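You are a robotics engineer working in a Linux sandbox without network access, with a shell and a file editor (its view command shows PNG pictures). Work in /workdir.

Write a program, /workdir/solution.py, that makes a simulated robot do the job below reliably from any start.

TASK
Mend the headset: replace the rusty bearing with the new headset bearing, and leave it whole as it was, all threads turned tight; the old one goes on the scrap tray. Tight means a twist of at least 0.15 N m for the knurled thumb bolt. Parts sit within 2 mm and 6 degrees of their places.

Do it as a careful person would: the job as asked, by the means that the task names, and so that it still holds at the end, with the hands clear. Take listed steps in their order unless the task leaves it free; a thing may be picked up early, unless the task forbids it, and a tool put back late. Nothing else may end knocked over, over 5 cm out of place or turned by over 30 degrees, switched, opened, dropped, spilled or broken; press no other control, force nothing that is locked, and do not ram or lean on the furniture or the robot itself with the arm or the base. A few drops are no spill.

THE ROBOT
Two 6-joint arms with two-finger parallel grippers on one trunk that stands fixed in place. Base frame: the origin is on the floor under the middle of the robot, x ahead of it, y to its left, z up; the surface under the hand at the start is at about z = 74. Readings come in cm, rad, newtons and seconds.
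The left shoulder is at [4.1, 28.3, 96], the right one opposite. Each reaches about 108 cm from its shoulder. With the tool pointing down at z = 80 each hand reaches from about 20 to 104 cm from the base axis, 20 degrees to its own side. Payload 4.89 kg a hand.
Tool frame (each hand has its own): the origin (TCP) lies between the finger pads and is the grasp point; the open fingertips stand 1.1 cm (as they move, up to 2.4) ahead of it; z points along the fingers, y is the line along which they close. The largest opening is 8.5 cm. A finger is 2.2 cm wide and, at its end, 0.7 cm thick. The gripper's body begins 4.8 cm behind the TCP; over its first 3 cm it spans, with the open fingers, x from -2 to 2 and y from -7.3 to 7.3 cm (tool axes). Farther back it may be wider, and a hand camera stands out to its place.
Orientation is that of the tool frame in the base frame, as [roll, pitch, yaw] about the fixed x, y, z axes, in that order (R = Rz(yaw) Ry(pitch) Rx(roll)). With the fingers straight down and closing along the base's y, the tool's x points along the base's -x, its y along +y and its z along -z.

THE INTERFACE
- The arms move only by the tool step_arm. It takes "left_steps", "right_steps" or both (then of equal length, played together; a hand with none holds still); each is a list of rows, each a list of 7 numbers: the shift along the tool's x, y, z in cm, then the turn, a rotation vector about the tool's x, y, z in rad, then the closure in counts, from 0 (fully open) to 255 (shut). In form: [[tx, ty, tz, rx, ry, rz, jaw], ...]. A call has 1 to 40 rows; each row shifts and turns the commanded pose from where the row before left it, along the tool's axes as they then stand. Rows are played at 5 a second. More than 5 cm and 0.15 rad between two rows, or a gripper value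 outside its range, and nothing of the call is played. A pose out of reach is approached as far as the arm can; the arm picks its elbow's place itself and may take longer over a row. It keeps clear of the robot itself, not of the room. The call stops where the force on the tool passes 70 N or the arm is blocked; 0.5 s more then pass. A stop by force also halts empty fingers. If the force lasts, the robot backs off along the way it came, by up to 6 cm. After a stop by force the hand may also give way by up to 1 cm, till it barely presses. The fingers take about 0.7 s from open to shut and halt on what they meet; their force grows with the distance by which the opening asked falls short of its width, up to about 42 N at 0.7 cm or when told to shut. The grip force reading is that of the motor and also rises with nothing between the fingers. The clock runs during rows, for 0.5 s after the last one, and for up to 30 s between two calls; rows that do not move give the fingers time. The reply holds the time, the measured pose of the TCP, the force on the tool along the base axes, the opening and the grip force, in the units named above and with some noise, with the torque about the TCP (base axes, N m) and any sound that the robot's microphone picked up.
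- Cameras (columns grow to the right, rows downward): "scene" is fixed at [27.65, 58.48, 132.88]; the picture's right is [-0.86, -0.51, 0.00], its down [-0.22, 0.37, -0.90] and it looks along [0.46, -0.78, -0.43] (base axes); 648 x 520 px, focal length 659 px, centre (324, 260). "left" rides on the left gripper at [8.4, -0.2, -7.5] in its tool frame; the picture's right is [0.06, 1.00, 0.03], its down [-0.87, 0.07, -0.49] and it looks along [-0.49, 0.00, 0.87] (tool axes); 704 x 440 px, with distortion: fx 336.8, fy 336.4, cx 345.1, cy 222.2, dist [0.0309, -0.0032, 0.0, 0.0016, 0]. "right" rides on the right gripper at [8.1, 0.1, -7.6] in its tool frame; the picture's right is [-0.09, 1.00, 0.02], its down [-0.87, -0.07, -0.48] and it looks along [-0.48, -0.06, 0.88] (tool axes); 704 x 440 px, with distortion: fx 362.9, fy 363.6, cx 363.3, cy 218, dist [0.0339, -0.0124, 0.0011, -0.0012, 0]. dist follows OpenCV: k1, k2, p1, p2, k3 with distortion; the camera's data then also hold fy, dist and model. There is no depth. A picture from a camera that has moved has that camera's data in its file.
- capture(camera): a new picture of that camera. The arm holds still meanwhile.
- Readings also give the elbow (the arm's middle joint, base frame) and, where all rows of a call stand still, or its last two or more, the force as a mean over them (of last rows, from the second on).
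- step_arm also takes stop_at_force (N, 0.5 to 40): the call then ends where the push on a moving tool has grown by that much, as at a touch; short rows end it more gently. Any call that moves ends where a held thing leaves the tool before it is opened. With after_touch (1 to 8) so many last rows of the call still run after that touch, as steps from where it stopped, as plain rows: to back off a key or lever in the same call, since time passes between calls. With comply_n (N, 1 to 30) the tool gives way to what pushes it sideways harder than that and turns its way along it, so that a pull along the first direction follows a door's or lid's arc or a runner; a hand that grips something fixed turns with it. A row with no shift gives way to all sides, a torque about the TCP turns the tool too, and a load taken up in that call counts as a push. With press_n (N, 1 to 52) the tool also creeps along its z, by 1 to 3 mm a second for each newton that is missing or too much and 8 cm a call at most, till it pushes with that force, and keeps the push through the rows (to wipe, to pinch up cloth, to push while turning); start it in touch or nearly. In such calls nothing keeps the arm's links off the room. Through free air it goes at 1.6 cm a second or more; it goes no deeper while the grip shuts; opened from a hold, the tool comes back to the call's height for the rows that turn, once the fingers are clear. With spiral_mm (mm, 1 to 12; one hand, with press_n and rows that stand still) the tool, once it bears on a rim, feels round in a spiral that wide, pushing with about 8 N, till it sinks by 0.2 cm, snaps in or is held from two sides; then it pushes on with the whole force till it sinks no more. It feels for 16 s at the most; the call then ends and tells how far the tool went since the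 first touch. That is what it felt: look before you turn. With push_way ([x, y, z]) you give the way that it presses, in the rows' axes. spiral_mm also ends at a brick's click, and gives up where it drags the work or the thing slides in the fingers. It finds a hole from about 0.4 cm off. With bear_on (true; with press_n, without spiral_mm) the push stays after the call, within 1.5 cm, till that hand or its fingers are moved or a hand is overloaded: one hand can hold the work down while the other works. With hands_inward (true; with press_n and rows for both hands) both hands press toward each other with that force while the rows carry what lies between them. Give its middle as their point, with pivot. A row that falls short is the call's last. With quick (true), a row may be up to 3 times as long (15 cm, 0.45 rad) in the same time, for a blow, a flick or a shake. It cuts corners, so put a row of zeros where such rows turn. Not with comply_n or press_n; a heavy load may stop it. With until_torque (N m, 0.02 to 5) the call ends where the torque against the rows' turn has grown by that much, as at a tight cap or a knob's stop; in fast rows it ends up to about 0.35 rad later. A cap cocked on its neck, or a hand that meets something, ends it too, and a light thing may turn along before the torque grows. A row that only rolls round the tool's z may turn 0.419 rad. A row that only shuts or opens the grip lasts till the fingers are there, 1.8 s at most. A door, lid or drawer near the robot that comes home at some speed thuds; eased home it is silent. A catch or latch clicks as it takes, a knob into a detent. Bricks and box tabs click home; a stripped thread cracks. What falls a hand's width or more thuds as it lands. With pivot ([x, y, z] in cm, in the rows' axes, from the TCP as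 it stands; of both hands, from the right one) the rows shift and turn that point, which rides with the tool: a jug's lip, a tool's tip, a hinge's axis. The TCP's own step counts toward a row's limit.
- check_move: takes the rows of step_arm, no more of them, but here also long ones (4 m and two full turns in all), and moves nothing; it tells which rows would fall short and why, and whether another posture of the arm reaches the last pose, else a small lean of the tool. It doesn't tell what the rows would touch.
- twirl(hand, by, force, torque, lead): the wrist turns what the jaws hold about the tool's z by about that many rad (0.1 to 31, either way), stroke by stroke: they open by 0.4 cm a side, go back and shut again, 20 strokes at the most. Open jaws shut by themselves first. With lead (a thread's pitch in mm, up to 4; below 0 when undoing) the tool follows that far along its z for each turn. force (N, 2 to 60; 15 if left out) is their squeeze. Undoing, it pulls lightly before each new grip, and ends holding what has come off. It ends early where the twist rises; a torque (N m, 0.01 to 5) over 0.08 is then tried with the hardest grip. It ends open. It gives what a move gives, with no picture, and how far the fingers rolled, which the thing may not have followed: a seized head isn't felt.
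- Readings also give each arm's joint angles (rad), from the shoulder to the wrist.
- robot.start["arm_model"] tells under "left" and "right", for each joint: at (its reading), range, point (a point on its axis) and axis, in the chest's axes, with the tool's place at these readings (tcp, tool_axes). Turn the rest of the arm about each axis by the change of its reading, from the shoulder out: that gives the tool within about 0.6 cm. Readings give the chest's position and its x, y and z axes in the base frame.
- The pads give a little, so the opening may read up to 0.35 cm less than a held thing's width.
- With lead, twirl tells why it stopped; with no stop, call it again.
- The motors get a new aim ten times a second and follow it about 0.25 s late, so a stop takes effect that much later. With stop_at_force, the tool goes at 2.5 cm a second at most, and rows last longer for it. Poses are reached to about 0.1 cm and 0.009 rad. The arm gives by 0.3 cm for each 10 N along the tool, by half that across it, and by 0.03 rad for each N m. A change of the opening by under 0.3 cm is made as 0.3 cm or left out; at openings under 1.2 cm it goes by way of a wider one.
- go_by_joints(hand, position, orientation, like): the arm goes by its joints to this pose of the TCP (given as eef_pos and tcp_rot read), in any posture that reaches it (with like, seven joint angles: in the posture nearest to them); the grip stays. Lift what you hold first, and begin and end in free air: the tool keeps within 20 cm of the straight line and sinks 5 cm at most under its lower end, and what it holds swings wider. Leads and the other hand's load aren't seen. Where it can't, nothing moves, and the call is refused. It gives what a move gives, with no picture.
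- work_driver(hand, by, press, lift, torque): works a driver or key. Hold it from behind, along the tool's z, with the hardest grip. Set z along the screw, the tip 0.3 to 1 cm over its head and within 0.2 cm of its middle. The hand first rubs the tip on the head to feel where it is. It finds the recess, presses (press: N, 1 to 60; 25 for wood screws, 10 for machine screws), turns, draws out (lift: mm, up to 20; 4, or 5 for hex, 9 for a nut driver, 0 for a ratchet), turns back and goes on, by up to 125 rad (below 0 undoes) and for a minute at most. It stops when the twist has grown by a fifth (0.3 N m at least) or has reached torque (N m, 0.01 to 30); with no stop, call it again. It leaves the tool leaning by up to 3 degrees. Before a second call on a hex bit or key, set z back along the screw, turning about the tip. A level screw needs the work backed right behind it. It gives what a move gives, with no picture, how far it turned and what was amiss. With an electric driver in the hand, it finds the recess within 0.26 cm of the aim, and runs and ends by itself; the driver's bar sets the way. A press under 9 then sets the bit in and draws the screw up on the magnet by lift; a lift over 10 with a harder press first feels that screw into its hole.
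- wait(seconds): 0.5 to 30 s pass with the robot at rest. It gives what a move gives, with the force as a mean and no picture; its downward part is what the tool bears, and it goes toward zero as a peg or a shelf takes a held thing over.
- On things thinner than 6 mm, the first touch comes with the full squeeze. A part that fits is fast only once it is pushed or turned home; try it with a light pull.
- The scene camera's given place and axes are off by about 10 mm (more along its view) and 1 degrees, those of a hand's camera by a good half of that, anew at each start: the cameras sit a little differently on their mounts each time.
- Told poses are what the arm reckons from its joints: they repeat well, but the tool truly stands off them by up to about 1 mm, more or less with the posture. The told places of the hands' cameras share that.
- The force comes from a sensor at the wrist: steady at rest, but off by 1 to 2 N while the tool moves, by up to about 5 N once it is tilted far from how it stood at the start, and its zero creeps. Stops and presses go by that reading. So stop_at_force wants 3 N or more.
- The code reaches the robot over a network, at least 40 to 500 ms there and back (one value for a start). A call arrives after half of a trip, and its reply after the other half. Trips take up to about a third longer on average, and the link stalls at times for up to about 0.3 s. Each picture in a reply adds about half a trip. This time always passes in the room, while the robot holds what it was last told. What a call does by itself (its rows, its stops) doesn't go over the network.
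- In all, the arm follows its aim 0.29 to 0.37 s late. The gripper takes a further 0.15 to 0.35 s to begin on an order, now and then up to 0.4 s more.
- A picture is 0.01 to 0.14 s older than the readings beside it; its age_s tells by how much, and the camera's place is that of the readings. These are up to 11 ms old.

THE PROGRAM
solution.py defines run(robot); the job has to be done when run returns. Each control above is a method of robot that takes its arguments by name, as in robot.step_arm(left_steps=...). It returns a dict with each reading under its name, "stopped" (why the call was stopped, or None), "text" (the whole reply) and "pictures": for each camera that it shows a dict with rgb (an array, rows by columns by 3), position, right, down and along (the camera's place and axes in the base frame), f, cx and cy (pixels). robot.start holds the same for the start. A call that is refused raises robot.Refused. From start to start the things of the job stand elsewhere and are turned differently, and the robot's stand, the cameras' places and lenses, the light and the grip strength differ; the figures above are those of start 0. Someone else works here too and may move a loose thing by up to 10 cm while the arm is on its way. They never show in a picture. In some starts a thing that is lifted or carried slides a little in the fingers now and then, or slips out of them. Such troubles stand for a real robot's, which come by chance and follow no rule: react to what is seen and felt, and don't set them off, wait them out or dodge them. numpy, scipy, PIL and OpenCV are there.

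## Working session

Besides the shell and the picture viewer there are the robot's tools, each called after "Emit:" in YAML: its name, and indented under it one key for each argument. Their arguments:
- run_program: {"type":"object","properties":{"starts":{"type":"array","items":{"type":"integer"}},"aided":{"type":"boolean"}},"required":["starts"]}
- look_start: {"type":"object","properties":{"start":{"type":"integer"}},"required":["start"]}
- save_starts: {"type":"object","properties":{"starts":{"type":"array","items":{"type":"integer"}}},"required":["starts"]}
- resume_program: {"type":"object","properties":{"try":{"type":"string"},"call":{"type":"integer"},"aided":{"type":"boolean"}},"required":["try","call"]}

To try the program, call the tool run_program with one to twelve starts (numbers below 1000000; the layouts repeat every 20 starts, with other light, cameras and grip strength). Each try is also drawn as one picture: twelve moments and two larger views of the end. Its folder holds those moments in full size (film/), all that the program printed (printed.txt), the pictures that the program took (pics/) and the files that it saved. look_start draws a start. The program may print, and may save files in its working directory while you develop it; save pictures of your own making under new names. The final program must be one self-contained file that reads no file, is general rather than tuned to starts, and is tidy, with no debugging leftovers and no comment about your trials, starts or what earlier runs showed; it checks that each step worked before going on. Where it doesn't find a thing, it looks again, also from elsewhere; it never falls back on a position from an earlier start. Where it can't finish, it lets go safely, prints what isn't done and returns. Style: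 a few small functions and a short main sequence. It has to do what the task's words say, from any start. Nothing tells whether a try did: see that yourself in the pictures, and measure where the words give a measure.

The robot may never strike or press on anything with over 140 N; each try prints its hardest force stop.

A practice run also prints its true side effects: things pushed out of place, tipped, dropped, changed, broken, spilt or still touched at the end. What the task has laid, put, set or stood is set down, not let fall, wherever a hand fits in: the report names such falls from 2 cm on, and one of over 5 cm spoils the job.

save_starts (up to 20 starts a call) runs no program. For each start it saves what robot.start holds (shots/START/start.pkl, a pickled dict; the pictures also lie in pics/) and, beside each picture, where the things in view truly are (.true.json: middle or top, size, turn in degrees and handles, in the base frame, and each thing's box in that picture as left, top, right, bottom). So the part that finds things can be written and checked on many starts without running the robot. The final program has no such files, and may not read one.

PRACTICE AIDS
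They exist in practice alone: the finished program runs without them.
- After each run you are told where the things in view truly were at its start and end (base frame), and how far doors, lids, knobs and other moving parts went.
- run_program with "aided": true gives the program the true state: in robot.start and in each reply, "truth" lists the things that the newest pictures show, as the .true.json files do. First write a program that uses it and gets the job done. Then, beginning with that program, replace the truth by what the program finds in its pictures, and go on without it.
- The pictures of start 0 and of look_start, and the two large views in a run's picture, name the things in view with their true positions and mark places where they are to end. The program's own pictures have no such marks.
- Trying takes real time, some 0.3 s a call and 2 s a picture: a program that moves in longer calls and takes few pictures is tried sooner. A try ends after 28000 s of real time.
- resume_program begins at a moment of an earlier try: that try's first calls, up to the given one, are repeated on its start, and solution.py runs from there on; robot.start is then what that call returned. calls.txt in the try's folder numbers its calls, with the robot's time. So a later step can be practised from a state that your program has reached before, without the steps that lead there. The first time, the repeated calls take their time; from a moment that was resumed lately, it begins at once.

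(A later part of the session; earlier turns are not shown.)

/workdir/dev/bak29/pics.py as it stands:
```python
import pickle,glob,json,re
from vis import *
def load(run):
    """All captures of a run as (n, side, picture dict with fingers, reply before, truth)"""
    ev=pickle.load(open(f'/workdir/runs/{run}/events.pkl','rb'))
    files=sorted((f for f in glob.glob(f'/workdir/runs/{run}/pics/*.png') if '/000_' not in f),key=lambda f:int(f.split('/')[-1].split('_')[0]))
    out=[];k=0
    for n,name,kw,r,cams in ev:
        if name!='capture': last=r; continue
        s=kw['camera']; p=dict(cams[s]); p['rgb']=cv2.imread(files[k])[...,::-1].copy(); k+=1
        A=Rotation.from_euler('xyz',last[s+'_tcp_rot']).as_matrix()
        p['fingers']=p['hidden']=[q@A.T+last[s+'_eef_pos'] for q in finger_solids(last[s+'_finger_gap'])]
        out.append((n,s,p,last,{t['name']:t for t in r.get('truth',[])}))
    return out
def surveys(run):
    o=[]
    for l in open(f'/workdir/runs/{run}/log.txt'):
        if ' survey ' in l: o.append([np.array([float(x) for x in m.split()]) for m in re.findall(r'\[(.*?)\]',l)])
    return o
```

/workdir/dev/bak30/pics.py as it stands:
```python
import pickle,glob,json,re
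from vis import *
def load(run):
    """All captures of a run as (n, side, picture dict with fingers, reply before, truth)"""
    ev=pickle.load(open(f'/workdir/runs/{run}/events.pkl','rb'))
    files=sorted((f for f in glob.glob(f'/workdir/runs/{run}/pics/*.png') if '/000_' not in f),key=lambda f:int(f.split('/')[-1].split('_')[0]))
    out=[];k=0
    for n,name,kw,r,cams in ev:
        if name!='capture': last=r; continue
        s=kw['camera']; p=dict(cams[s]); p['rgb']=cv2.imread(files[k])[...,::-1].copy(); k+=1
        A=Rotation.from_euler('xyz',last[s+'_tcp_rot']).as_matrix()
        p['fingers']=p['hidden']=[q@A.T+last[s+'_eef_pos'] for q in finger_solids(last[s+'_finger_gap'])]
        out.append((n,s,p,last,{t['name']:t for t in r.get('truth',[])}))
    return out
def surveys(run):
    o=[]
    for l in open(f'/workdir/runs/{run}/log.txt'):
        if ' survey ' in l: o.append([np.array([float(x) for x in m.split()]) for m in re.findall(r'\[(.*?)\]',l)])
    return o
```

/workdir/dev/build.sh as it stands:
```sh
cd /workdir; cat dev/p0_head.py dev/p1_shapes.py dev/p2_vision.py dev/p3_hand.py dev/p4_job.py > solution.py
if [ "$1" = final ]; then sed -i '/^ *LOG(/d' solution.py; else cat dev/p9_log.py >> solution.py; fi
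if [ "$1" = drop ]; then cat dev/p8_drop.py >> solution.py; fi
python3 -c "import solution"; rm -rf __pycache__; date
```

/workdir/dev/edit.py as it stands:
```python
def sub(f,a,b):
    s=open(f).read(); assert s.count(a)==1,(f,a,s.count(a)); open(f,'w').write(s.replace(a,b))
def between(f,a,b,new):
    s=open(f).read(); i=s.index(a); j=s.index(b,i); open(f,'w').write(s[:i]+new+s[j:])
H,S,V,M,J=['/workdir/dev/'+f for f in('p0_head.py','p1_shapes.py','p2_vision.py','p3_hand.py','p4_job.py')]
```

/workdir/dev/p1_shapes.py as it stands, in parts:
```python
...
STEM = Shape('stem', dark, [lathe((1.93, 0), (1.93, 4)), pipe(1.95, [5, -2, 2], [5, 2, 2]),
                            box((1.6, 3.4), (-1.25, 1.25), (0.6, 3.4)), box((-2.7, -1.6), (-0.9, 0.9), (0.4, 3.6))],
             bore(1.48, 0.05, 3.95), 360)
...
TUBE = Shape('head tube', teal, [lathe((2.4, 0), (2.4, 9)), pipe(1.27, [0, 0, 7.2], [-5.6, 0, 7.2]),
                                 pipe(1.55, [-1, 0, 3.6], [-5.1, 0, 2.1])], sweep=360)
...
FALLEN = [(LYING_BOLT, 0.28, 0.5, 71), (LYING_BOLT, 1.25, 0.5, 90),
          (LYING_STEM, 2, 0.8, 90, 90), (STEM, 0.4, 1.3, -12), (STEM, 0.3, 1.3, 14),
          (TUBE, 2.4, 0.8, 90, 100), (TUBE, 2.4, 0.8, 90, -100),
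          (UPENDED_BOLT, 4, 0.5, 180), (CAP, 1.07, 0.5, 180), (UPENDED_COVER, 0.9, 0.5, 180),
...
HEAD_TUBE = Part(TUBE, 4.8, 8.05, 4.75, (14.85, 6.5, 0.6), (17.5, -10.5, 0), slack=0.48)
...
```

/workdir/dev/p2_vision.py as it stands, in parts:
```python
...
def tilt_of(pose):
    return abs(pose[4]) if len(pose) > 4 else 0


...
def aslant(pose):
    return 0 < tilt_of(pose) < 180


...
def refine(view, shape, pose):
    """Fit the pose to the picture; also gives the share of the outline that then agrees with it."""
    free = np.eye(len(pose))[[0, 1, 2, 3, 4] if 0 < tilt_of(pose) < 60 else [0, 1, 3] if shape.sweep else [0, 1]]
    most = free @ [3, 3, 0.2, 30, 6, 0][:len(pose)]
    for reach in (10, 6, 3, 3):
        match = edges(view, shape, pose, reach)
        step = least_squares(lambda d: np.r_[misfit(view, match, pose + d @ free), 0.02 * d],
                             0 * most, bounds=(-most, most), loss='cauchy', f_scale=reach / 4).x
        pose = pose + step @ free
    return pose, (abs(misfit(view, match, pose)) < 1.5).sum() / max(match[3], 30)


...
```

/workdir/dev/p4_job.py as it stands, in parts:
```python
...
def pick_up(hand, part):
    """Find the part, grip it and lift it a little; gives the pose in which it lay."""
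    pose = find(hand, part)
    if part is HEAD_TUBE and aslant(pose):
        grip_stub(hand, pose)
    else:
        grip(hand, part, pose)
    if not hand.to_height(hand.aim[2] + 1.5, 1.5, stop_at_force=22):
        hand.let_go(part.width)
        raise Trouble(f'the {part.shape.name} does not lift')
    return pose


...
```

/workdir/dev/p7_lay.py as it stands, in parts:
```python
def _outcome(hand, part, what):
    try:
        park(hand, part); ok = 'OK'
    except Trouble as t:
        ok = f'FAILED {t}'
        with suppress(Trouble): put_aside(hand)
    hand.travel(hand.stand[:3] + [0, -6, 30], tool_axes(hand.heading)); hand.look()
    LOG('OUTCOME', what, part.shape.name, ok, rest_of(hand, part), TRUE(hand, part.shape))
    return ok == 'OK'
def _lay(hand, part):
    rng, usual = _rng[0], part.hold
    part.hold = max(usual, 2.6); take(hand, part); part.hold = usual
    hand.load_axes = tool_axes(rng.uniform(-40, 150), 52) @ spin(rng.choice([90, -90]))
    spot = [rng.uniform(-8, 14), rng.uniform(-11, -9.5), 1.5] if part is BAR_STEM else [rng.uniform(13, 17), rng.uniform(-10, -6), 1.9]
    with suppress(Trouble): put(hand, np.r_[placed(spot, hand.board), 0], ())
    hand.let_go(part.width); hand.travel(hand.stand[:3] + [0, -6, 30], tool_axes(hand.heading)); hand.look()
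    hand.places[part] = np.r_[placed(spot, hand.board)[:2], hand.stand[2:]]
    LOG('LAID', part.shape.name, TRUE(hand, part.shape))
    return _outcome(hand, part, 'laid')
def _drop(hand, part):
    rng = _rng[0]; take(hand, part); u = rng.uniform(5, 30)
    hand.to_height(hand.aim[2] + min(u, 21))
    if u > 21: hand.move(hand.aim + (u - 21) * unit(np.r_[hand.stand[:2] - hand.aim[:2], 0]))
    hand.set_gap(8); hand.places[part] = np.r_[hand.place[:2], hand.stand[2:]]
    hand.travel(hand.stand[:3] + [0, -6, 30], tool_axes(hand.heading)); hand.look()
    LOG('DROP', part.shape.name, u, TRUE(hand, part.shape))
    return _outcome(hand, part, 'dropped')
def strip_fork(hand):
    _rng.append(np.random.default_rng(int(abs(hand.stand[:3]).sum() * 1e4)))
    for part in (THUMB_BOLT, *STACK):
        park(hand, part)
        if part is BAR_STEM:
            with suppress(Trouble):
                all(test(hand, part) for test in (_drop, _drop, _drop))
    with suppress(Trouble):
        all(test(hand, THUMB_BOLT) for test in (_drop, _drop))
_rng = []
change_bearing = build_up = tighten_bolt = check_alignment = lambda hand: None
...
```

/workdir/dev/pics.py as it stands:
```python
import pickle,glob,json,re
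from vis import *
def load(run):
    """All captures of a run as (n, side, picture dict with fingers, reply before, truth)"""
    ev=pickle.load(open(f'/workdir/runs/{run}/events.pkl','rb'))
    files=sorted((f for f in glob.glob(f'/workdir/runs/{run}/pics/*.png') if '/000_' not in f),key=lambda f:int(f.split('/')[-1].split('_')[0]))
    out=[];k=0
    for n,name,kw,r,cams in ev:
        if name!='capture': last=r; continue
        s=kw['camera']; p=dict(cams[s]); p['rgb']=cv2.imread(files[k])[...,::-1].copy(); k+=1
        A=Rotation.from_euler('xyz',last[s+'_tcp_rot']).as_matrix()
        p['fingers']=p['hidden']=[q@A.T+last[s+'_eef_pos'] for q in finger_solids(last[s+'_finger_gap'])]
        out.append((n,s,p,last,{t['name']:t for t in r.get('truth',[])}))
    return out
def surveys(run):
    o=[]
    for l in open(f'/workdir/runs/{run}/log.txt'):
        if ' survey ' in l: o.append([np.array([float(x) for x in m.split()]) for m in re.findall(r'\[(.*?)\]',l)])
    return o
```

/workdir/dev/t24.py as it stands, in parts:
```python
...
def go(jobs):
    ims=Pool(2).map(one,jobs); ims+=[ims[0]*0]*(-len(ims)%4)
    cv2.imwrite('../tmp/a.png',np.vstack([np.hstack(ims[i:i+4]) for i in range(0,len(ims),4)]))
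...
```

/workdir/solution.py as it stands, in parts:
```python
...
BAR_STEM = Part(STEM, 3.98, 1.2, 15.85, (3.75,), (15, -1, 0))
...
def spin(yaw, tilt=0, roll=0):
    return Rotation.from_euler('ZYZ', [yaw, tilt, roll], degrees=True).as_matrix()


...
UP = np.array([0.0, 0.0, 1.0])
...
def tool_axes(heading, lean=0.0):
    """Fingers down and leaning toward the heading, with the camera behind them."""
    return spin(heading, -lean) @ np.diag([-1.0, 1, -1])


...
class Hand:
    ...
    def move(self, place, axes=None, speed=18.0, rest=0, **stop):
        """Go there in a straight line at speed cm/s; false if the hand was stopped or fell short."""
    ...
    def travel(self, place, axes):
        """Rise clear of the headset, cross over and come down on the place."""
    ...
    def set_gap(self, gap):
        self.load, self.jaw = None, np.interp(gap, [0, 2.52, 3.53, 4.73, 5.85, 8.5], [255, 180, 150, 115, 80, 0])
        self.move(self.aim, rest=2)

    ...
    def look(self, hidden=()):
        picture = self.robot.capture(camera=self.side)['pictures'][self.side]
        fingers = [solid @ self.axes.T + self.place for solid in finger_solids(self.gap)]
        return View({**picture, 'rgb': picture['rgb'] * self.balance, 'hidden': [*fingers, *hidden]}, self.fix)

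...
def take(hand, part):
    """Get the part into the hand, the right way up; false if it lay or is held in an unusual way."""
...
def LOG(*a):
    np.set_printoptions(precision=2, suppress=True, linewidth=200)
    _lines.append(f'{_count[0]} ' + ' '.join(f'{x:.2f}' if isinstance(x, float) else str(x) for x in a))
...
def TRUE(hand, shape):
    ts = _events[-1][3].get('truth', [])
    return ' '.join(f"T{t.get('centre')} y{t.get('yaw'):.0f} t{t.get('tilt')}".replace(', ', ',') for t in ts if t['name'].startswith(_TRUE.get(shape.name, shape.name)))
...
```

View /workdir/tmp/a.png

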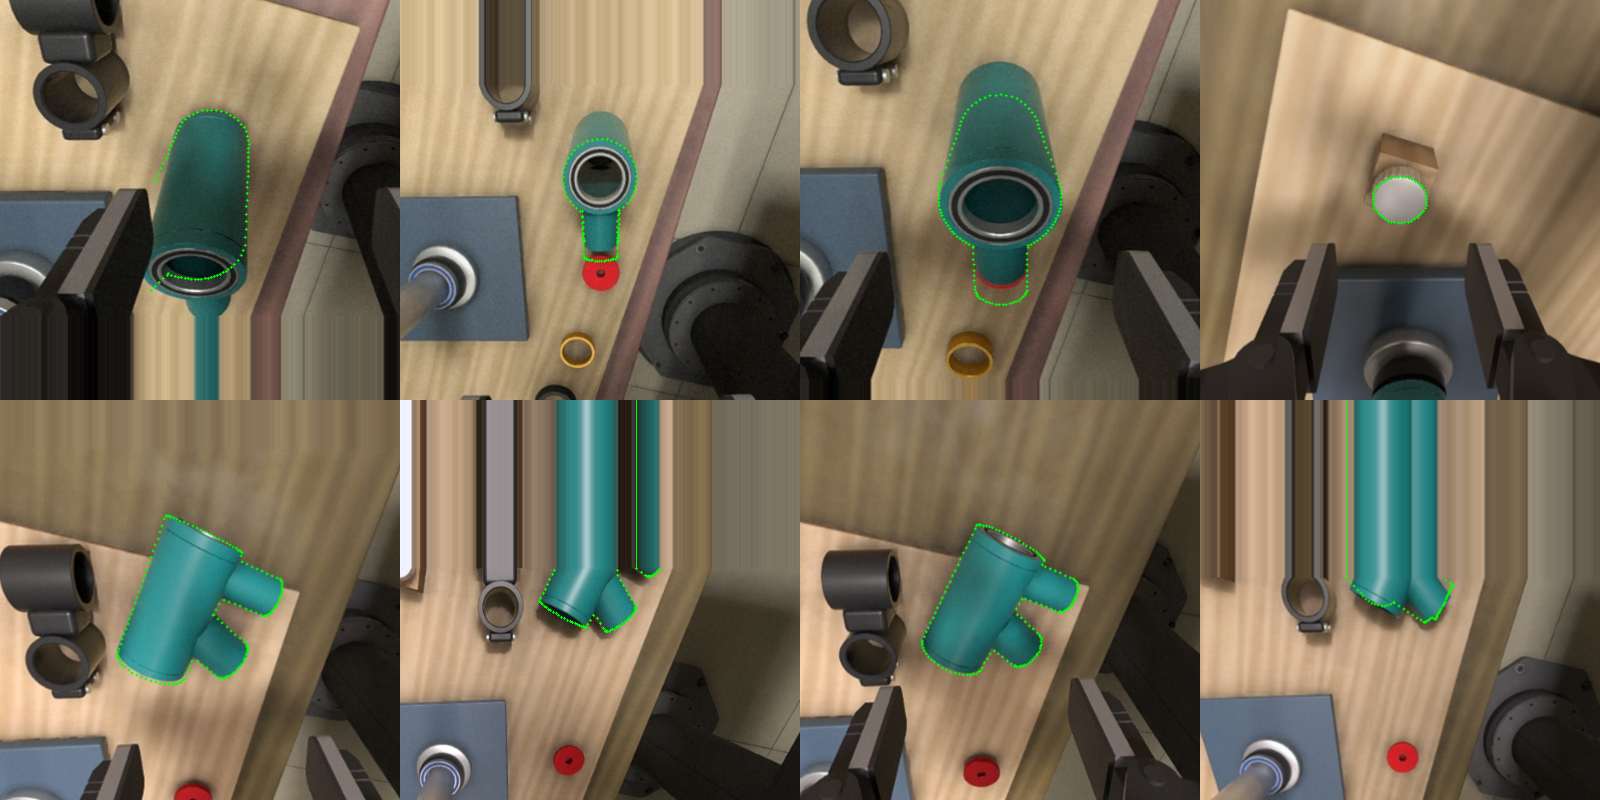

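```bash
cd /workdir/dev && python3 - <<'E'
from edit import *
sub(S,"          (TUBE, 2.4, 0.8, 90, 100),","          (TUBE, 0.7, 0.8, -16), (TUBE, 2.4, 0.8, 90, 100),")
E
bash build.sh; cat > t25.py <<'E'
from t24 import *
T='HEAD_TUBE'; a='030_start221'; B='BAR_STEM'
go([(a,353,T,(39.25,-42.1),2.5),(a,360,T,(39.25,-42.1),24),(a,364,T,(40.7,-35),2.5),(a,339,T,(39.25,-42.1),2.5),('029_start193',264,B,(60,-14),2.5),('029_start193',273,B,(58.5,-15.3),2.5),('029_start191',306,B,(63,-21),2.5),('029_start183',120,B,(58.5,-23),2.5)])
E
python3 t25.py
```

```text
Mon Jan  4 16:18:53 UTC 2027
030_start221 360 0 see 24 head tube [ 40.71 -34.99 74.23 -77.12 0.86] [ 40.71 -34.99 74.23 -77.12 0.86]  23
030_start221 353 0 see 2.50 head tube [ 37.44 -44.57 74.23 -17.25 0.05] [ 41.11 -36.78 74.23 -120.8 0.62] [ 41.19 -37.38 75.17 -76.18 -9.88 0.82] [ 41.59 -38.78 76.63 -258.66 90. 100. 0.4 ] [ 40.79 -38.97 76.63 83.98 90. -100. 0.22]  38
030_start221 364 0 see 2.50 head tube [ 40.78 -35.23 74.23 -77.38 0.37] [ 40.78 -35.23 74.23 -77.38 0.37] [ 41.22 -37.27 74.66 -77.24 -15.55 1. ] [ 42.29 -39.18 76.63 -244.33 90. 100. 0.23] [ 47.24 -30.52 77.91 12.62 90. -100. 0.39]  36
030_start221 339 0 see 2.50 head tube [ 39.25 -42.11 74.23 -77.23 0.77] [ 39.25 -42.11 74.23 -77.23 0.77] [ 39.82 -43.37 75.41 -74.49 -5.59 0.43] [ 39.66 -39.95 76.63 -255.83 90. 100. 0.19] [ 39.9 -39.85 76.63 -251.5 90. -100. 0.15]  36
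029_start193 264 0 see 2.50 stem [ 62.62 -14.84 75.62 -168.96 0.3 ] [ 62.68 -15.1 75.62 -175.14 0.32] [ 57.57 -13.52 77.62 -85.9 90. 90. 0.29] [ 56.67 -10.39 75.12 -78.53 8.14 0.43] [ 63.81 -13.96 76.51 67.35 19. 0.43]  26
029_start193 273 0 see 2.50 stem [ 57.57 -15.65 75.62 -256.01 0.18] [ 61.12 -9.89 76.9 -79.67 0.38] [ 62.88 -12.69 78.9 -50.34 90. 90. 0.37] [ 62.58 -14.95 76.5 -171.11 -0.88 0.37] [ 64.01 -14.76 77.46 40.17 23.1 0.52]  26
029_start191 306 0 see 2.50 stem [ 62.55 -20.07 74.44 -214.23 0.3 ] [ 58.5 -17.5 74.44 -250.19 0.31] [ 59.85 -15.93 76.44 -126.31 90. 90. 0.32] [ 62.24 -19.51 73.77 -212.23 -3.45 0.41] [ 62.51 -19.61 75.54 -212.15 18.45 0.41]  26
029_start183 120 0 see 2.50 stem [ 58.96 -20.9 75.7 -87.04 0.63] [ 58.96 -20.9 75.7 -87.04 0.63] [ 57.2 -25.93 77.7 3.13 90. 90. 0.46] [ 58.99 -20.91 75.51 -87.49 -1.05 0.7 ] [ 58.98 -20.57 76.7 -87.54 12. 0.69]  25
```

View /workdir/tmp/a.png

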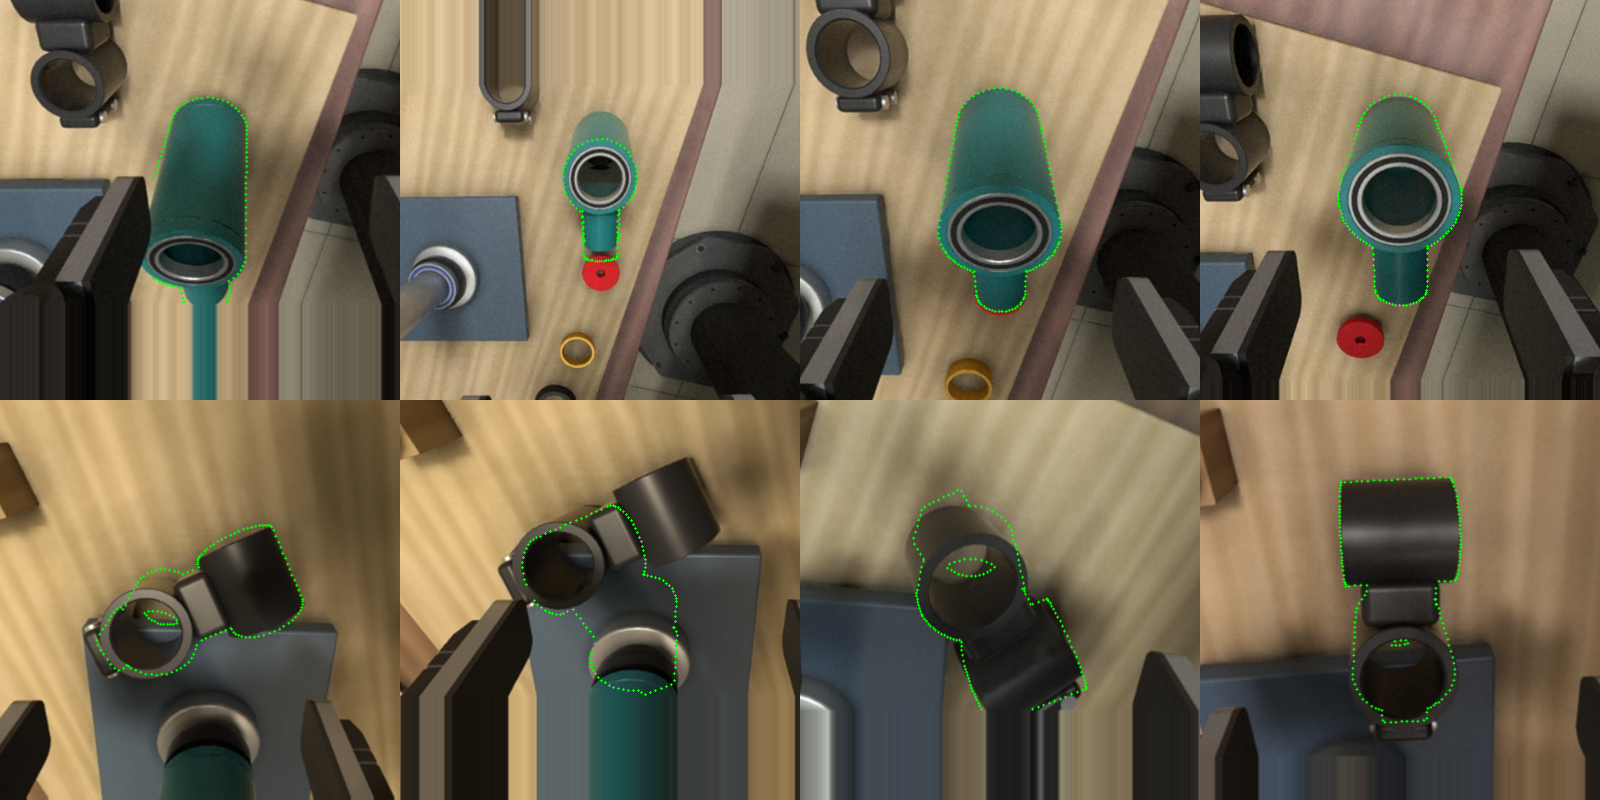

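```bash
cd /workdir/dev && python3 - <<'E'
from edit import *
sub(S,"(STEM, 0.4, 1.3, -12), (STEM, 0.3, 1.3, 14),","*((STEM, 0.6, 1.3, 14, roll) for roll in (0, 90, 180, 270)),")
sub(V,"""    free = np.eye(len(pose))[[0, 1, 2, 3, 4] if 0 < tilt_of(pose) < 60 else [0, 1, 3] if shape.sweep else [0, 1]]
    most = free @ [3, 3, 0.2, 30, 6, 0][:len(pose)]
""","""    free = np.eye(len(pose))[slice(None) if 0 < tilt_of(pose) < 60 else [0, 1, 3] if shape.sweep else [0, 1]]
    most = free @ [3, 3, 0.2, 30, 6, 20][:len(pose)]
""")
sub(J,"if part is HEAD_TUBE and aslant(pose):","if part is HEAD_TUBE and tilt_of(pose) == 90:")
E
bash build.sh; cat > t25.py <<'E'
from t24 import *
B='BAR_STEM'
go([('029_start193',264,B,(60,-14),2.5),('029_start193',273,B,(58.5,-15.3),2.5),('029_start193',269,B,(60,-14),24),('029_start191',306,B,(63,-21),2.5),('029_start191',309,B,(63,-21),24),('029_start191',311,B,(63,-21),24),('029_start183',120,B,(58.5,-23),2.5),('029_start189',120,B,(51,-12),2.5)])
E
python3 t25.py
```

```text
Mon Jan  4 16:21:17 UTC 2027
029_start193 273 0 see 2.50 stem [ 57.57 -15.65 75.62 -256.01 0.18] [ 61.12 -9.89 76.9 -79.67 0.38] [ 62.88 -12.69 78.9 -50.34 90. 90. 0.37] [ 55.99 -10.45 77.02 -315.95 25.81 31.57 0.55] [ 55.9 -11.15 77.5 34.83 20.93 39.99 0.54] [ 61.74 -14.81 76.79 -37.24 20.55 230.31 0.52] [ 62.81 -14.54 76.6 -100.43 16.72 290.69 0.74]  35
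029_start193 264 0 see 2.50 stem [ 62.62 -14.84 75.62 -168.96 0.3 ] [ 62.68 -15.1 75.62 -175.14 0.32] [ 57.57 -13.52 77.62 -85.9 90. 90. 0.29] [ 62.76 -14.31 75.94 -123.94 13.68 -45.75 0.53] [ 56.76 -10.37 75.04 -89.91 7.99 11.33 0.4 ] [ 62.12 -14.26 74.96 -43. 16.05 235.3 0.6 ] [ 62.77 -14.54 76.58 -98.43 16.89 288.8 0.69]  35
029_start191 306 0 see 2.50 stem [ 62.55 -20.07 74.44 -214.23 0.3 ] [ 58.5 -17.5 74.44 -250.19 0.31] [ 59.85 -15.93 76.44 -126.31 90. 90. 0.32] [ 62.15 -19.88 75.36 -242.04 22.75 27.25 0.44] [ 62.15 -19.68 73.75 30.17 4.36 116.71 0.41] [ 57.29 -16.26 74.09 -51.89 23.49 158. 0.42] [ 63.17 -19.59 74.64 -117.6 16. 263.21 0.61]  38
029_start193 269 0 see 24 stem [ 58.09 -15.42 75.62 5.41 0.52] [ 58.09 -15.42 75.62 5.41 0.52] [ 62.79 -16.99 77.62 -263.77 90. 90. 0.47] [ 62.91 -14.66 75.83 -138. 16.12 -31.26 0.63] [ 58.66 -14.57 75.42 -109.52 15.48 109.15 0.62] [ 57.71 -15.52 75.6 -163.6 10.23 178.33 0.68] [ 87.47 -22.46 75.42 -195.3 19.05 301.91 0.63]  66
029_start191 309 0 see 24 stem [ 63.03 -19.24 74.44 -205.92 0.4 ] [ 63.03 -19.24 74.44 -205.92 0.4 ] [88.92 6.04 75.24 38.02 90. 90. 0.49] [ 58.03 -30.54 74.64 -200.69 27.53 30.9 0.64] [ 58.68 -16.4 73.78 -104.95 31.85 68.55 0.63] [ 69.44 -4.01 75.05 -220.9 30.67 150.03 0.68] [ 63.37 -19.23 76.22 -110.36 18.95 261.74 0.61]  67
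029_start191 311 0 see 24 stem [ 59.2 -16.81 74.44 -40.09 0.37] [ 59.2 -16.81 74.44 -40.09 0.37] [ 59.89 -15.83 76.44 -126.23 90. 90. 0.43] [ 59.31 -16.26 74.64 -112.61 20.2 66.8 0.61] [ 58.71 -16.48 74.64 -88.41 27.2 45.64 0.61] [ 88.74 -11.58 73.04 39.26 25.11 171.32 0.53] [ 63.16 -19.12 74.64 -118.53 33.65 264.11 0.55]  66
029_start183 120 0 see 2.50 stem [ 58.96 -20.9 75.7 -87.04 0.63] [ 58.96 -20.9 75.7 -87.04 0.63] [ 57.2 -25.93 77.7 3.13 90. 90. 0.46] [ 58.99 -20.56 76.7 -87.98 12.05 0.41 0.71] [ 59.29 -20.65 76.85 -109.72 11.63 21.78 0.64] [ 58.9 -20.89 75.57 -335.2 1.18 247.99 0.69] [ 58.9 -20.89 75.58 20.15 1.6 252.4 0.68]  34
029_start189 120 0 see 2.50 stem [ 51.35 -11.01 75.95 -98.96 0.59] [ 51.35 -11.01 75.95 -98.96 0.59] [ 48.76 -14.8 77.95 -8.61 90. 90. 0.35] [ 51.51 -10.62 76.99 -112.35 17.17 14.1 0.58] [ 52.21 -11.14 75.51 -195.16 10.71 92.78 0.58] [ 53.56 -8.93 77.45 -284.79 34.6 176.95 0.4 ] [ 51.23 -11.01 76.06 -0.39 1.25 261.91 0.65]  34
```

View /workdir/tmp/a.png

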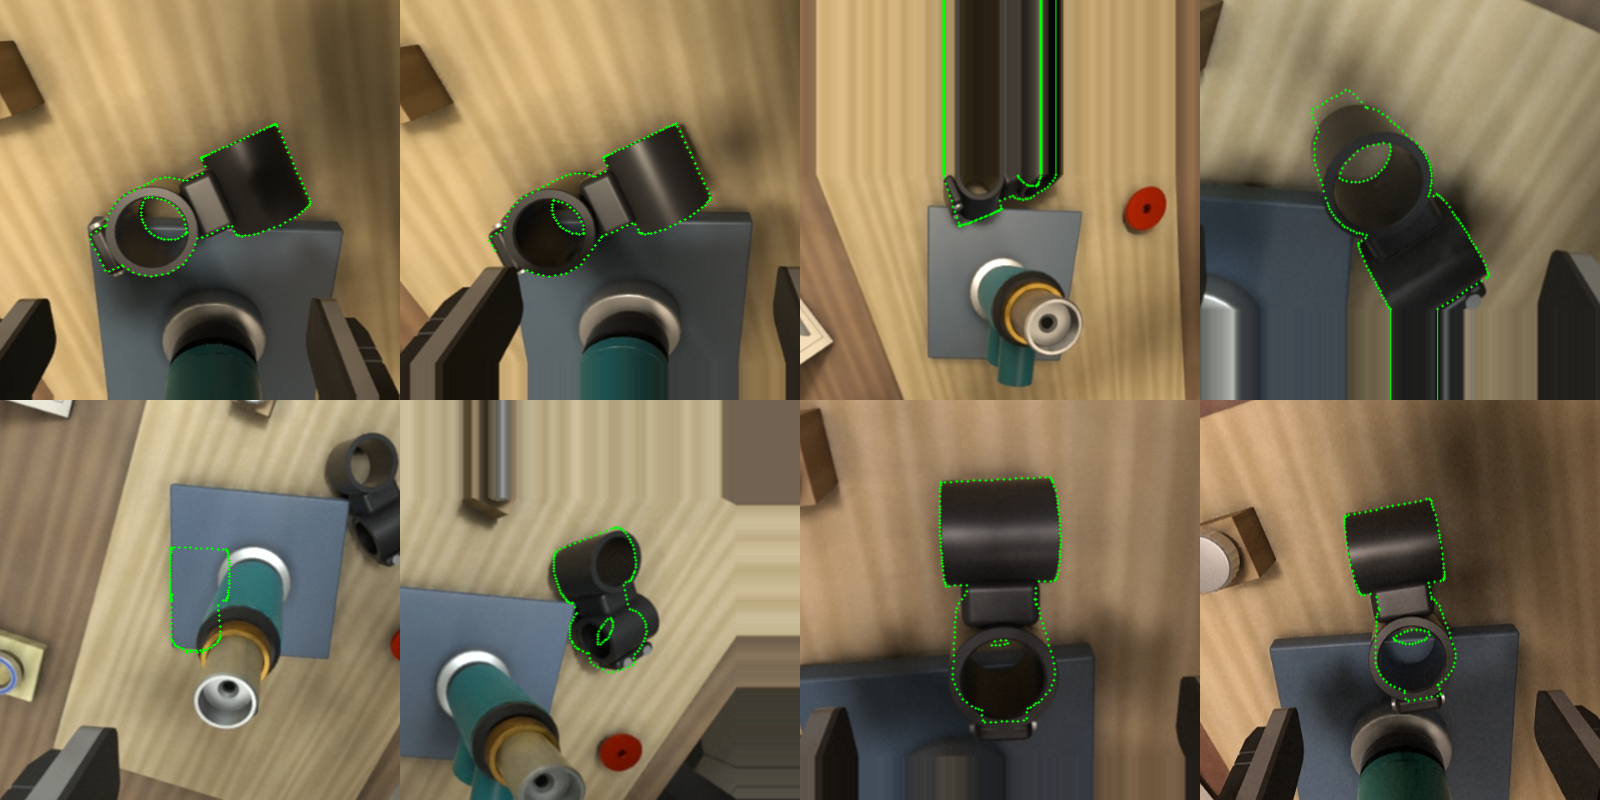

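```bash
cd /workdir/dev && sed -i 's/hand.places\[part\]/hand.places[part.shape]/' p7_lay.py && python3 - <<'E'
from edit import *
F='/workdir/dev/p7_lay.py'
between(F,'def _lay(','def _drop(','''def _lay(hand, part):
    rng = _rng[0]; take(hand, part); a = rng.uniform(0, 360)
    hand.move(hand.aim + 1.5 * UP + spin(hand.board[3]) @ [-rng.uniform(0, 7), 1, 0])
    hand.move(hand.aim + spin(a) @ [2, 0, 0], spin(a, 33, -a) @ hand.aim_axes, rest=1)
    hand.set_gap(8.4); hand.move(hand.aim - 3 * hand.aim_axes[:, 2]); hand.places[part.shape] = np.r_[hand.place[:2], hand.stand[2:]]
    hand.travel(hand.stand[:3] + [-4, -12, 30], tool_axes(hand.heading)); hand.look()
    LOG('LAID', part.shape.name, TRUE(hand, part.shape))
    return _outcome(hand, part, 'laid')
''')
between(F,'        if part is BAR_STEM:','_rng = []','''    for test in (_drop, _lay, _drop, _lay, _drop):
        with suppress(Trouble):
            if not test(hand, HEAD_TUBE): break
''')
sub(F,'u = rng.uniform(5, 30)','u = rng.uniform(10, 34)')
sub(F,"hand.travel(hand.stand[:3] + [0, -6, 30], tool_axes(hand.heading)); hand.look()\n    LOG('DROP'","hand.travel(hand.stand[:3] + [-4, -12, 30], tool_axes(hand.heading)); hand.look()\n    LOG('DROP'")
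E
bash build.sh && cat p7_lay.py >> ../solution.py && cd .. && python3 -c "import solution"; rm -rf __pycache__
```

```text
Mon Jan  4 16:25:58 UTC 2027
```

Emit:
run_program:
  starts: [180,182,183,184,186,187,189,190,191,193,196,198]
  aided: true

```text
start 180: the program ran to its end; ended at 1341 s after 370 calls; force stops 0; side effects: none; picture: runs/031_start180/film.png
truly, at the start (base frame, cm): headset bearing middle [82.9, 2.2, 77.0], turned 86.0 degrees; head tube middle [63.3, -5.4, 85.1], turned -105.0 degrees; bearing cover middle [62.9, -7.0, 90.0], turned -105.0 degrees; headset spacer middle [62.9, -7.1, 91.1], turned -105.0 degrees; handlebar stem middle [62.4, -9.1, 93.7], turned -105.0 degrees; top cap middle [62.9, -7.1, 95.6], turned -105.0 degrees; knurled thumb bolt middle [62.9, -7.0, 95.8], turned -105.0 degrees; scrap tray middle [95.1, 8.3, 75.9], turned -115.0 degrees; fork stand middle [62.9, -7.0, 85.6], turned -105.0 degrees
truly, at the end (base frame, cm): headset bearing middle [82.9, 2.2, 77.0], turned 86.0 degrees; head tube middle [52.5, -24.8, 80.3], turned -102.0 degrees; bearing cover middle [50.2, 5.7, 76.3], turned -105.0 degrees; headset spacer middle [49.8, -1.9, 76.4], turned -105.0 degrees; handlebar stem middle [60.5, -25.3, 77.8], turned -105.0 degrees; top cap middle [49.8, -10.3, 76.4], turned -105.0 degrees; knurled thumb bolt middle [70.0, -24.0, 78.3], turned -105.0 degrees; rusty bearing middle [62.9, -7.1, 80.8], turned -105.0 degrees; scrap tray middle [95.1, 8.3, 75.9], turned -115.0 degrees; yellow cycling jersey middle [64.1, -67.5, 78.1], its own corners (two of the hem, then the upper outer ends) [[66.1, -73.6, 74.8], [61.8, -68.3, 74.8], [66.0, -57.0, 74.8], [68.2, -65.3,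 74.7]], the middle of its top edge [66.4, -66.1, 82.3], 17% lying open
The headset is mended.

start 182: the program ran to its end; ended at 1711 s after 330 calls; force stops 0; side effects: none; picture: runs/031_start182/film.png
truly, at the start (base frame, cm): headset bearing middle [80.9, 5.5, 76.2], turned 95.0 degrees; head tube middle [64.5, -8.1, 84.3], turned -91.0 degrees; bearing cover middle [64.5, -9.8, 89.2], turned -91.0 degrees; headset spacer middle [64.5, -9.8, 90.2], turned -91.0 degrees; handlebar stem middle [64.5, -12.0, 92.8], turned -91.0 degrees; top cap middle [64.5, -9.8, 94.8], turned -91.0 degrees; knurled thumb bolt middle [64.5, -9.8, 94.9], turned -91.0 degrees; scrap tray middle [96.4, 9.8, 75.1], turned -161.0 degrees; fork stand middle [64.5, -9.8, 84.8], turned -91.0 degrees
truly, at the end (base frame, cm): headset bearing middle [80.9, 5.5, 76.2], turned 95.0 degrees; head tube middle [58.2, -18.1, 77.6], turned -80.0 degrees; bearing cover middle [47.9, 3.9, 75.5], turned -91.0 degrees; headset spacer middle [48.2, -3.7, 75.6], turned -90.0 degrees; handlebar stem middle [61.7, -26.7, 77.0], turned -91.0 degrees; top cap middle [49.1, -12.0, 75.6], turned -91.0 degrees; knurled thumb bolt middle [70.5, -23.8, 77.5], turned 88.0 degrees; rusty bearing middle [64.5, -9.8, 80.0], turned -91.0 degrees; scrap tray middle [96.4, 9.8, 75.1], turned -161.0 degrees
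The headset is mended.

start 183: the program ran to its end; ended at 986 s after 280 calls; force stops 0; side effects: none; picture: runs/031_start183/film.png
truly, at the start (base frame, cm): headset bearing middle [76.1, 0.6, 76.9], turned 95.0 degrees; head tube middle [60.7, -10.5, 85.0], turned -85.0 degrees; bearing cover middle [60.9, -12.1, 89.9], turned -85.0 degrees; headset spacer middle [60.9, -12.1, 91.0], turned -85.0 degrees; handlebar stem middle [61.1, -14.3, 93.6], turned -85.0 degrees; top cap middle [60.9, -12.1, 95.5], turned -85.0 degrees; knurled thumb bolt middle [60.9, -12.1, 95.7], turned -85.0 degrees; scrap tray middle [79.9, 16.0, 75.8], turned 110.0 degrees; fork stand middle [60.9, -12.1, 85.5], turned -85.0 degrees; headset board middle [57.1, -13.7, 76.6], turned -82.0 degrees
truly, at the end (base frame, cm): headset bearing middle [76.1, 0.6, 76.9], turned 95.0 degrees; head tube middle [62.2, -20.8, 78.4], turned -89.0 degrees; bearing cover middle [43.9, -1.5, 76.2], turned -85.0 degrees; headset spacer middle [44.4, -9.0, 76.3], turned -85.0 degrees; handlebar stem middle [59.1, -32.1, 77.7], turned -94.0 degrees; top cap middle [45.5, -17.4, 76.3], turned -85.0 degrees; knurled thumb bolt middle [67.2, -28.6, 78.2], turned -84.0 degrees; rusty bearing middle [60.9, -12.1, 80.7], turned -84.0 degrees; scrap tray middle [79.9, 16.0, 75.8], turned 110.0 degrees
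The headset is mended.

start 184: the program ran to its end; ended at 1219 s after 265 calls; force stops 0; side effects: head tube on the floor; picture: runs/031_start184/film.png
truly, at the start (base frame, cm): headset bearing middle [72.0, 3.9, 75.9], turned 88.0 degrees; head tube middle [51.2, -9.0, 84.0], turned -109.0 degrees; bearing cover middle [50.7, -10.6, 89.0], turned -109.0 degrees; headset spacer middle [50.7, -10.6, 90.0], turned -109.0 degrees; handlebar stem middle [50.0, -12.6, 92.6], turned -109.0 degrees; top cap middle [50.7, -10.6, 94.6], turned -109.0 degrees; knurled thumb bolt middle [50.7, -10.6, 94.7], turned -109.0 degrees; scrap tray middle [85.4, 4.8, 74.9], turned -132.0 degrees; fork stand middle [50.7, -10.6, 84.6], turned -109.0 degrees; headset leaflet middle [83.2, -41.4, 86.8], turned -83.0 degrees
truly, at the end (base frame, cm): headset bearing middle [72.0, 3.9, 75.9], turned 88.0 degrees; head tube middle [29.3, -15.1, 1.7], turned 162.0 degrees; bearing cover middle [39.5, 6.9, 75.2], turned -109.0 degrees; headset spacer middle [38.2, -0.5, 75.4], turned -109.0 degrees; handlebar stem middle [46.4, -25.0, 76.8], turned -108.0 degrees; top cap middle [37.4, -9.0, 75.3], turned -108.0 degrees; knurled thumb bolt middle [55.9, -24.9, 77.3], turned 72.0 degrees; rusty bearing middle [50.7, -10.6, 79.7], turned -108.0 degrees; scrap tray middle [85.4, 4.8, 74.9], turned -132.0 degrees; yellow cycling jersey middle [56.0, -66.5, 77.1], its own corners (two of the hem, then the upper outer ends) [[58.3, -72.6, 73.7], [53.7, -67.4, 73.7], [57.4, -55.9, 73.7], [60.0, -64.2, 73.7]], the middle of its top edge [58.2, -65.0, 81.2], 17% lying open
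The headset is mended.

start 186: the program ran to its end; ended at 1105 s after 235 calls; force stops 0; side effects: none; picture: runs/031_start186/film.png
truly, at the start (base frame, cm): headset bearing middle [79.0, -1.5, 77.2], turned 93.0 degrees; head tube middle [60.8, -8.9, 85.3], turned -92.0 degrees; bearing cover middle [60.8, -10.6, 90.2], turned -92.0 degrees; headset spacer middle [60.8, -10.6, 91.3], turned -92.0 degrees; handlebar stem middle [60.7, -12.7, 93.9], turned -92.0 degrees; top cap middle [60.8, -10.6, 95.8], turned -92.0 degrees; knurled thumb bolt middle [60.8, -10.6, 96.0], turned -92.0 degrees; scrap tray middle [91.6, 12.5, 76.2], turned -124.0 degrees
truly, at the end (base frame, cm): headset bearing middle [79.0, -1.5, 77.2], turned 93.0 degrees; head tube middle [57.0, -39.2, 78.7], turned -151.0 degrees; bearing cover middle [44.6, -1.4, 76.5], turned -93.0 degrees; headset spacer middle [45.1, -8.9, 76.7], turned -92.0 degrees; handlebar stem middle [58.9, -30.5, 78.1], turned -93.0 degrees; top cap middle [46.4, -17.5, 76.6], turned -92.0 degrees; knurled thumb bolt middle [68.0, -28.5, 78.6], turned 87.0 degrees; rusty bearing middle [60.7, -10.6, 81.0], turned -93.0 degrees; scrap tray middle [91.6, 12.5, 76.2], turned -124.0 degrees
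The headset is mended.

start 187: the program ran to its end; ended at 909 s after 293 calls; force stops 0; side effects: none; picture: runs/031_start187/film.png
truly, at the start (base frame, cm): headset bearing middle [76.4, -1.6, 77.3], turned 90.0 degrees; head tube middle [58.9, -8.6, 85.3], turned -64.0 degrees; bearing cover middle [59.6, -10.1, 90.3], turned -64.0 degrees; headset spacer middle [59.6, -10.1, 91.3], turned -64.0 degrees; handlebar stem middle [60.6, -12.0, 93.9], turned -64.0 degrees; top cap middle [59.6, -10.1, 95.9], turned -64.0 degrees; knurled thumb bolt middle [59.6, -10.1, 96.0], turned -64.0 degrees; scrap tray middle [91.0, 6.7, 76.2], turned -42.0 degrees
truly, at the end (base frame, cm): headset bearing middle [76.4, -1.6, 77.3], turned 90.0 degrees; head tube middle [61.7, -18.5, 78.8], turned -66.0 degrees; bearing cover middle [43.0, -1.7, 76.5], turned -63.0 degrees; headset spacer middle [43.9, -9.3, 76.7], turned -64.0 degrees; handlebar stem middle [59.7, -30.2, 78.1], turned -64.0 degrees; top cap middle [45.5, -17.6, 76.6], turned -64.0 degrees; knurled thumb bolt middle [67.8, -27.6, 78.6], turned -60.0 degrees; rusty bearing middle [59.6, -10.1, 81.0], turned -64.0 degrees; scrap tray middle [91.0, 6.7, 76.2], turned -42.0 degrees
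The headset is mended.

start 189: the program ran to its end; ended at 1459 s after 277 calls; force stops 0; side effects: none; picture: runs/031_start189/film.png
truly, at the start (base frame, cm): headset bearing middle [72.0, 10.9, 77.2], turned 90.0 degrees; head tube middle [54.8, -2.4, 85.3], turned -106.0 degrees; bearing cover middle [54.3, -4.0, 90.2], turned -106.0 degrees; headset spacer middle [54.3, -4.0, 91.3], turned -106.0 degrees; handlebar stem middle [53.7, -6.1, 93.9], turned -106.0 degrees; top cap middle [54.3, -4.1, 95.8], turned -106.0 degrees; knurled thumb bolt middle [54.3, -4.0, 96.0], turned -106.0 degrees; scrap tray middle [86.3, 14.6, 76.1], turned -135.0 degrees
truly, at the end (base frame, cm): headset bearing middle [72.0, 10.9, 77.2], turned 90.0 degrees; head tube middle [45.1, -17.9, 80.0], turned -94.0 degrees; bearing cover middle [40.5, 12.4, 76.5], turned -106.0 degrees; headset spacer middle [39.6, 4.9, 76.6], turned -106.0 degrees; handlebar stem middle [49.2, -19.4, 78.0], turned -101.0 degrees; top cap middle [39.1, -3.5, 76.6], turned -107.0 degrees; knurled thumb bolt middle [58.3, -18.6, 78.5], turned -108.0 degrees; rusty bearing middle [54.4, -4.1, 81.0], turned -106.0 degrees; scrap tray middle [86.3, 14.6, 76.1], turned -135.0 degrees; yellow cycling jersey middle [58.5, -60.0, 78.3], its own corners (two of the hem, then the upper outer ends) [[61.0, -66.0, 75.0], [56.3, -60.9, 75.0], [59.6, -49.4, 75.0], [62.4, -57.5, 74.9]], the middle of its top edge [60.6, -58.4, 82.5], 17% lying open
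The headset is mended.

start 190: the program ran to its end; ended at 1318 s after 270 calls; force stops 0; side effects: head tube on the floor; picture: runs/031_start190/film.png
truly, at the start (base frame, cm): headset bearing middle [87.7, 0.6, 76.6], turned 88.0 degrees; head tube middle [69.6, -9.2, 84.6], turned -74.0 degrees; bearing cover middle [70.0, -10.8, 89.6], turned -74.0 degrees; headset spacer middle [70.0, -10.8, 90.6], turned -74.0 degrees; handlebar stem middle [70.6, -12.8, 93.2], turned -74.0 degrees; top cap middle [70.0, -10.8, 95.2], turned -74.0 degrees; knurled thumb bolt middle [70.0, -10.8, 95.3], turned -74.0 degrees; scrap tray middle [98.4, 9.7, 75.5], turned 92.0 degrees
truly, at the end (base frame, cm): headset bearing middle [87.7, 0.6, 76.6], turned 88.0 degrees; head tube middle [-56.4, -90.9, 2.3], turned 48.0 degrees; bearing cover middle [55.2, 1.2, 75.8], turned -68.0 degrees; headset spacer middle [54.8, -6.4, 76.0], turned -74.0 degrees; handlebar stem middle [66.5, -29.9, 77.4], turned -74.0 degrees; top cap middle [54.8, -15.0, 75.9], turned -74.0 degrees; knurled thumb bolt middle [74.9, -28.6, 77.9], turned 108.0 degrees; rusty bearing middle [70.1, -10.8, 80.3], turned -74.0 degrees; scrap tray middle [98.4, 9.7, 75.5], turned 92.0 degrees
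The headset is mended.

start 191: the program ran to its end; ended at 851 s after 240 calls; force stops 0; side effects: none; picture: runs/031_start191/film.png
truly, at the start (base frame, cm): headset bearing middle [82.1, 10.8, 75.7], turned 97.0 degrees; head tube middle [65.0, -6.7, 83.8], turned -66.0 degrees; bearing cover middle [65.7, -8.3, 88.7], turned -66.0 degrees; headset spacer middle [65.7, -8.3, 89.8], turned -66.0 degrees; handlebar stem middle [66.6, -10.2, 92.4], turned -66.0 degrees; top cap middle [65.7, -8.3, 94.3], turned -66.0 degrees; knurled thumb bolt middle [65.7, -8.3, 94.5], turned -66.0 degrees; scrap tray middle [91.3, 11.9, 74.6], turned 116.0 degrees
truly, at the end (base frame, cm): headset bearing middle [82.1, 10.8, 75.7], turned 97.0 degrees; head tube middle [67.9, -16.2, 77.3], turned -59.0 degrees; bearing cover middle [49.3, 6.5, 75.0], turned -66.0 degrees; headset spacer middle [49.7, -1.0, 75.1], turned -67.0 degrees; handlebar stem middle [63.9, -23.1, 76.5], turned -67.0 degrees; top cap middle [50.7, -9.5, 75.1], turned -66.0 degrees; knurled thumb bolt middle [72.1, -21.0, 77.0], turned 113.0 degrees; rusty bearing middle [65.7, -8.3, 79.5], turned -66.0 degrees; scrap tray middle [91.3, 11.9, 74.6], turned 116.0 degrees
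The headset is mended.

start 193: the program ran to its end; ended at 798 s after 233 calls; force stops 0; side effects: none; picture: runs/031_start193/film.png
truly, at the start (base frame, cm): headset bearing middle [79.7, 6.4, 76.8], turned 94.0 degrees; head tube middle [62.8, -4.9, 84.9], turned -106.0 degrees; bearing cover middle [62.3, -6.4, 89.8], turned -106.0 degrees; headset spacer middle [62.3, -6.4, 90.9], turned -106.0 degrees; handlebar stem middle [61.7, -8.5, 93.5], turned -106.0 degrees; top cap middle [62.3, -6.5, 95.4], turned -106.0 degrees; knurled thumb bolt middle [62.3, -6.4, 95.6], turned -106.0 degrees; scrap tray middle [91.6, 11.9, 75.8], turned 135.0 degrees; fork stand middle [62.3, -6.4, 85.5], turned -106.0 degrees
truly, at the end (base frame, cm): headset bearing middle [79.7, 6.4, 76.8], turned 94.0 degrees; head tube middle [63.0, -15.8, 78.4], turned -106.0 degrees; bearing cover middle [48.0, 6.2, 76.1], turned -106.0 degrees; headset spacer middle [47.8, -1.3, 76.3], turned -106.0 degrees; handlebar stem middle [58.9, -24.5, 77.7], turned -106.0 degrees; top cap middle [48.1, -9.9, 76.2], turned -106.0 degrees; knurled thumb bolt middle [68.6, -23.0, 78.2], turned 74.0 degrees; rusty bearing middle [62.3, -6.4, 80.6], turned -106.0 degrees; scrap tray middle [91.6, 11.9, 75.8], turned 135.0 degrees
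The headset is mended.

start 196: the program ran to its end; ended at 1353 s after 308 calls; force stops 0; side effects: none; picture: runs/031_start196/film.png
truly, at the start (base frame, cm): headset bearing middle [86.6, 8.1, 77.2], turned 92.0 degrees; head tube middle [68.3, -5.9, 85.2], turned -103.0 degrees; bearing cover middle [67.9, -7.5, 90.2], turned -103.0 degrees; headset spacer middle [67.9, -7.5, 91.2], turned -103.0 degrees; handlebar stem middle [67.5, -9.6, 93.8], turned -103.0 degrees; top cap middle [67.9, -7.5, 95.8], turned -103.0 degrees; knurled thumb bolt middle [67.9, -7.5, 95.9], turned -103.0 degrees; scrap tray middle [99.7, 7.6, 76.1], turned 125.0 degrees; fork stand middle [67.9, -7.5, 85.8], turned -103.0 degrees
truly, at the end (base frame, cm): headset bearing middle [86.6, 8.1, 77.2], turned 92.0 degrees; head tube middle [61.5, -16.3, 78.5], turned -69.0 degrees; bearing cover middle [54.5, 7.5, 76.4], turned -102.0 degrees; headset spacer middle [54.0, 0.1, 76.6], turned -102.0 degrees; handlebar stem middle [65.0, -23.9, 78.0], turned -113.0 degrees; top cap middle [54.0, -8.4, 76.5], turned -102.0 degrees; knurled thumb bolt middle [74.1, -22.4, 78.5], turned 79.0 degrees; rusty bearing middle [67.9, -7.5, 80.9], turned -103.0 degrees; scrap tray middle [99.7, 7.6, 76.1], turned 125.0 degrees
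The headset is mended.

start 198: the program ran to its end; ended at 1239 s after 247 calls; force stops 0; side effects: none; picture: runs/031_start198/film.png
truly, at the start (base frame, cm): headset bearing middle [79.2, 7.6, 75.6], turned 85.0 degrees; head tube middle [59.0, -4.3, 83.6], turned -88.0 degrees; bearing cover middle [59.0, -6.0, 88.6], turned -88.0 degrees; headset spacer middle [59.0, -6.0, 89.6], turned -88.0 degrees; handlebar stem middle [59.1, -8.1, 92.2], turned -88.0 degrees; top cap middle [59.0, -6.0, 94.2], turned -88.0 degrees; knurled thumb bolt middle [59.0, -6.0, 94.3], turned -88.0 degrees; scrap tray middle [76.8, 24.6, 74.5], turned -95.0 degrees
truly, at the end (base frame, cm): headset bearing middle [79.2, 7.6, 75.6], turned 85.0 degrees; head tube middle [51.8, -9.1, 77.7], turned -80.0 degrees; bearing cover middle [44.2, 9.1, 74.8], turned -87.0 degrees; headset spacer middle [43.7, 1.6, 75.0], turned -88.0 degrees; handlebar stem middle [55.0, -22.0, 76.4], turned -88.0 degrees; top cap middle [43.8, -6.9, 74.9], turned -87.0 degrees; knurled thumb bolt middle [63.9, -20.8, 76.9], turned -90.0 degrees; rusty bearing middle [59.0, -6.0, 79.3], turned -88.0 degrees; scrap tray middle [76.8, 24.6, 74.5], turned -95.0 degrees
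The headset is mended.
```

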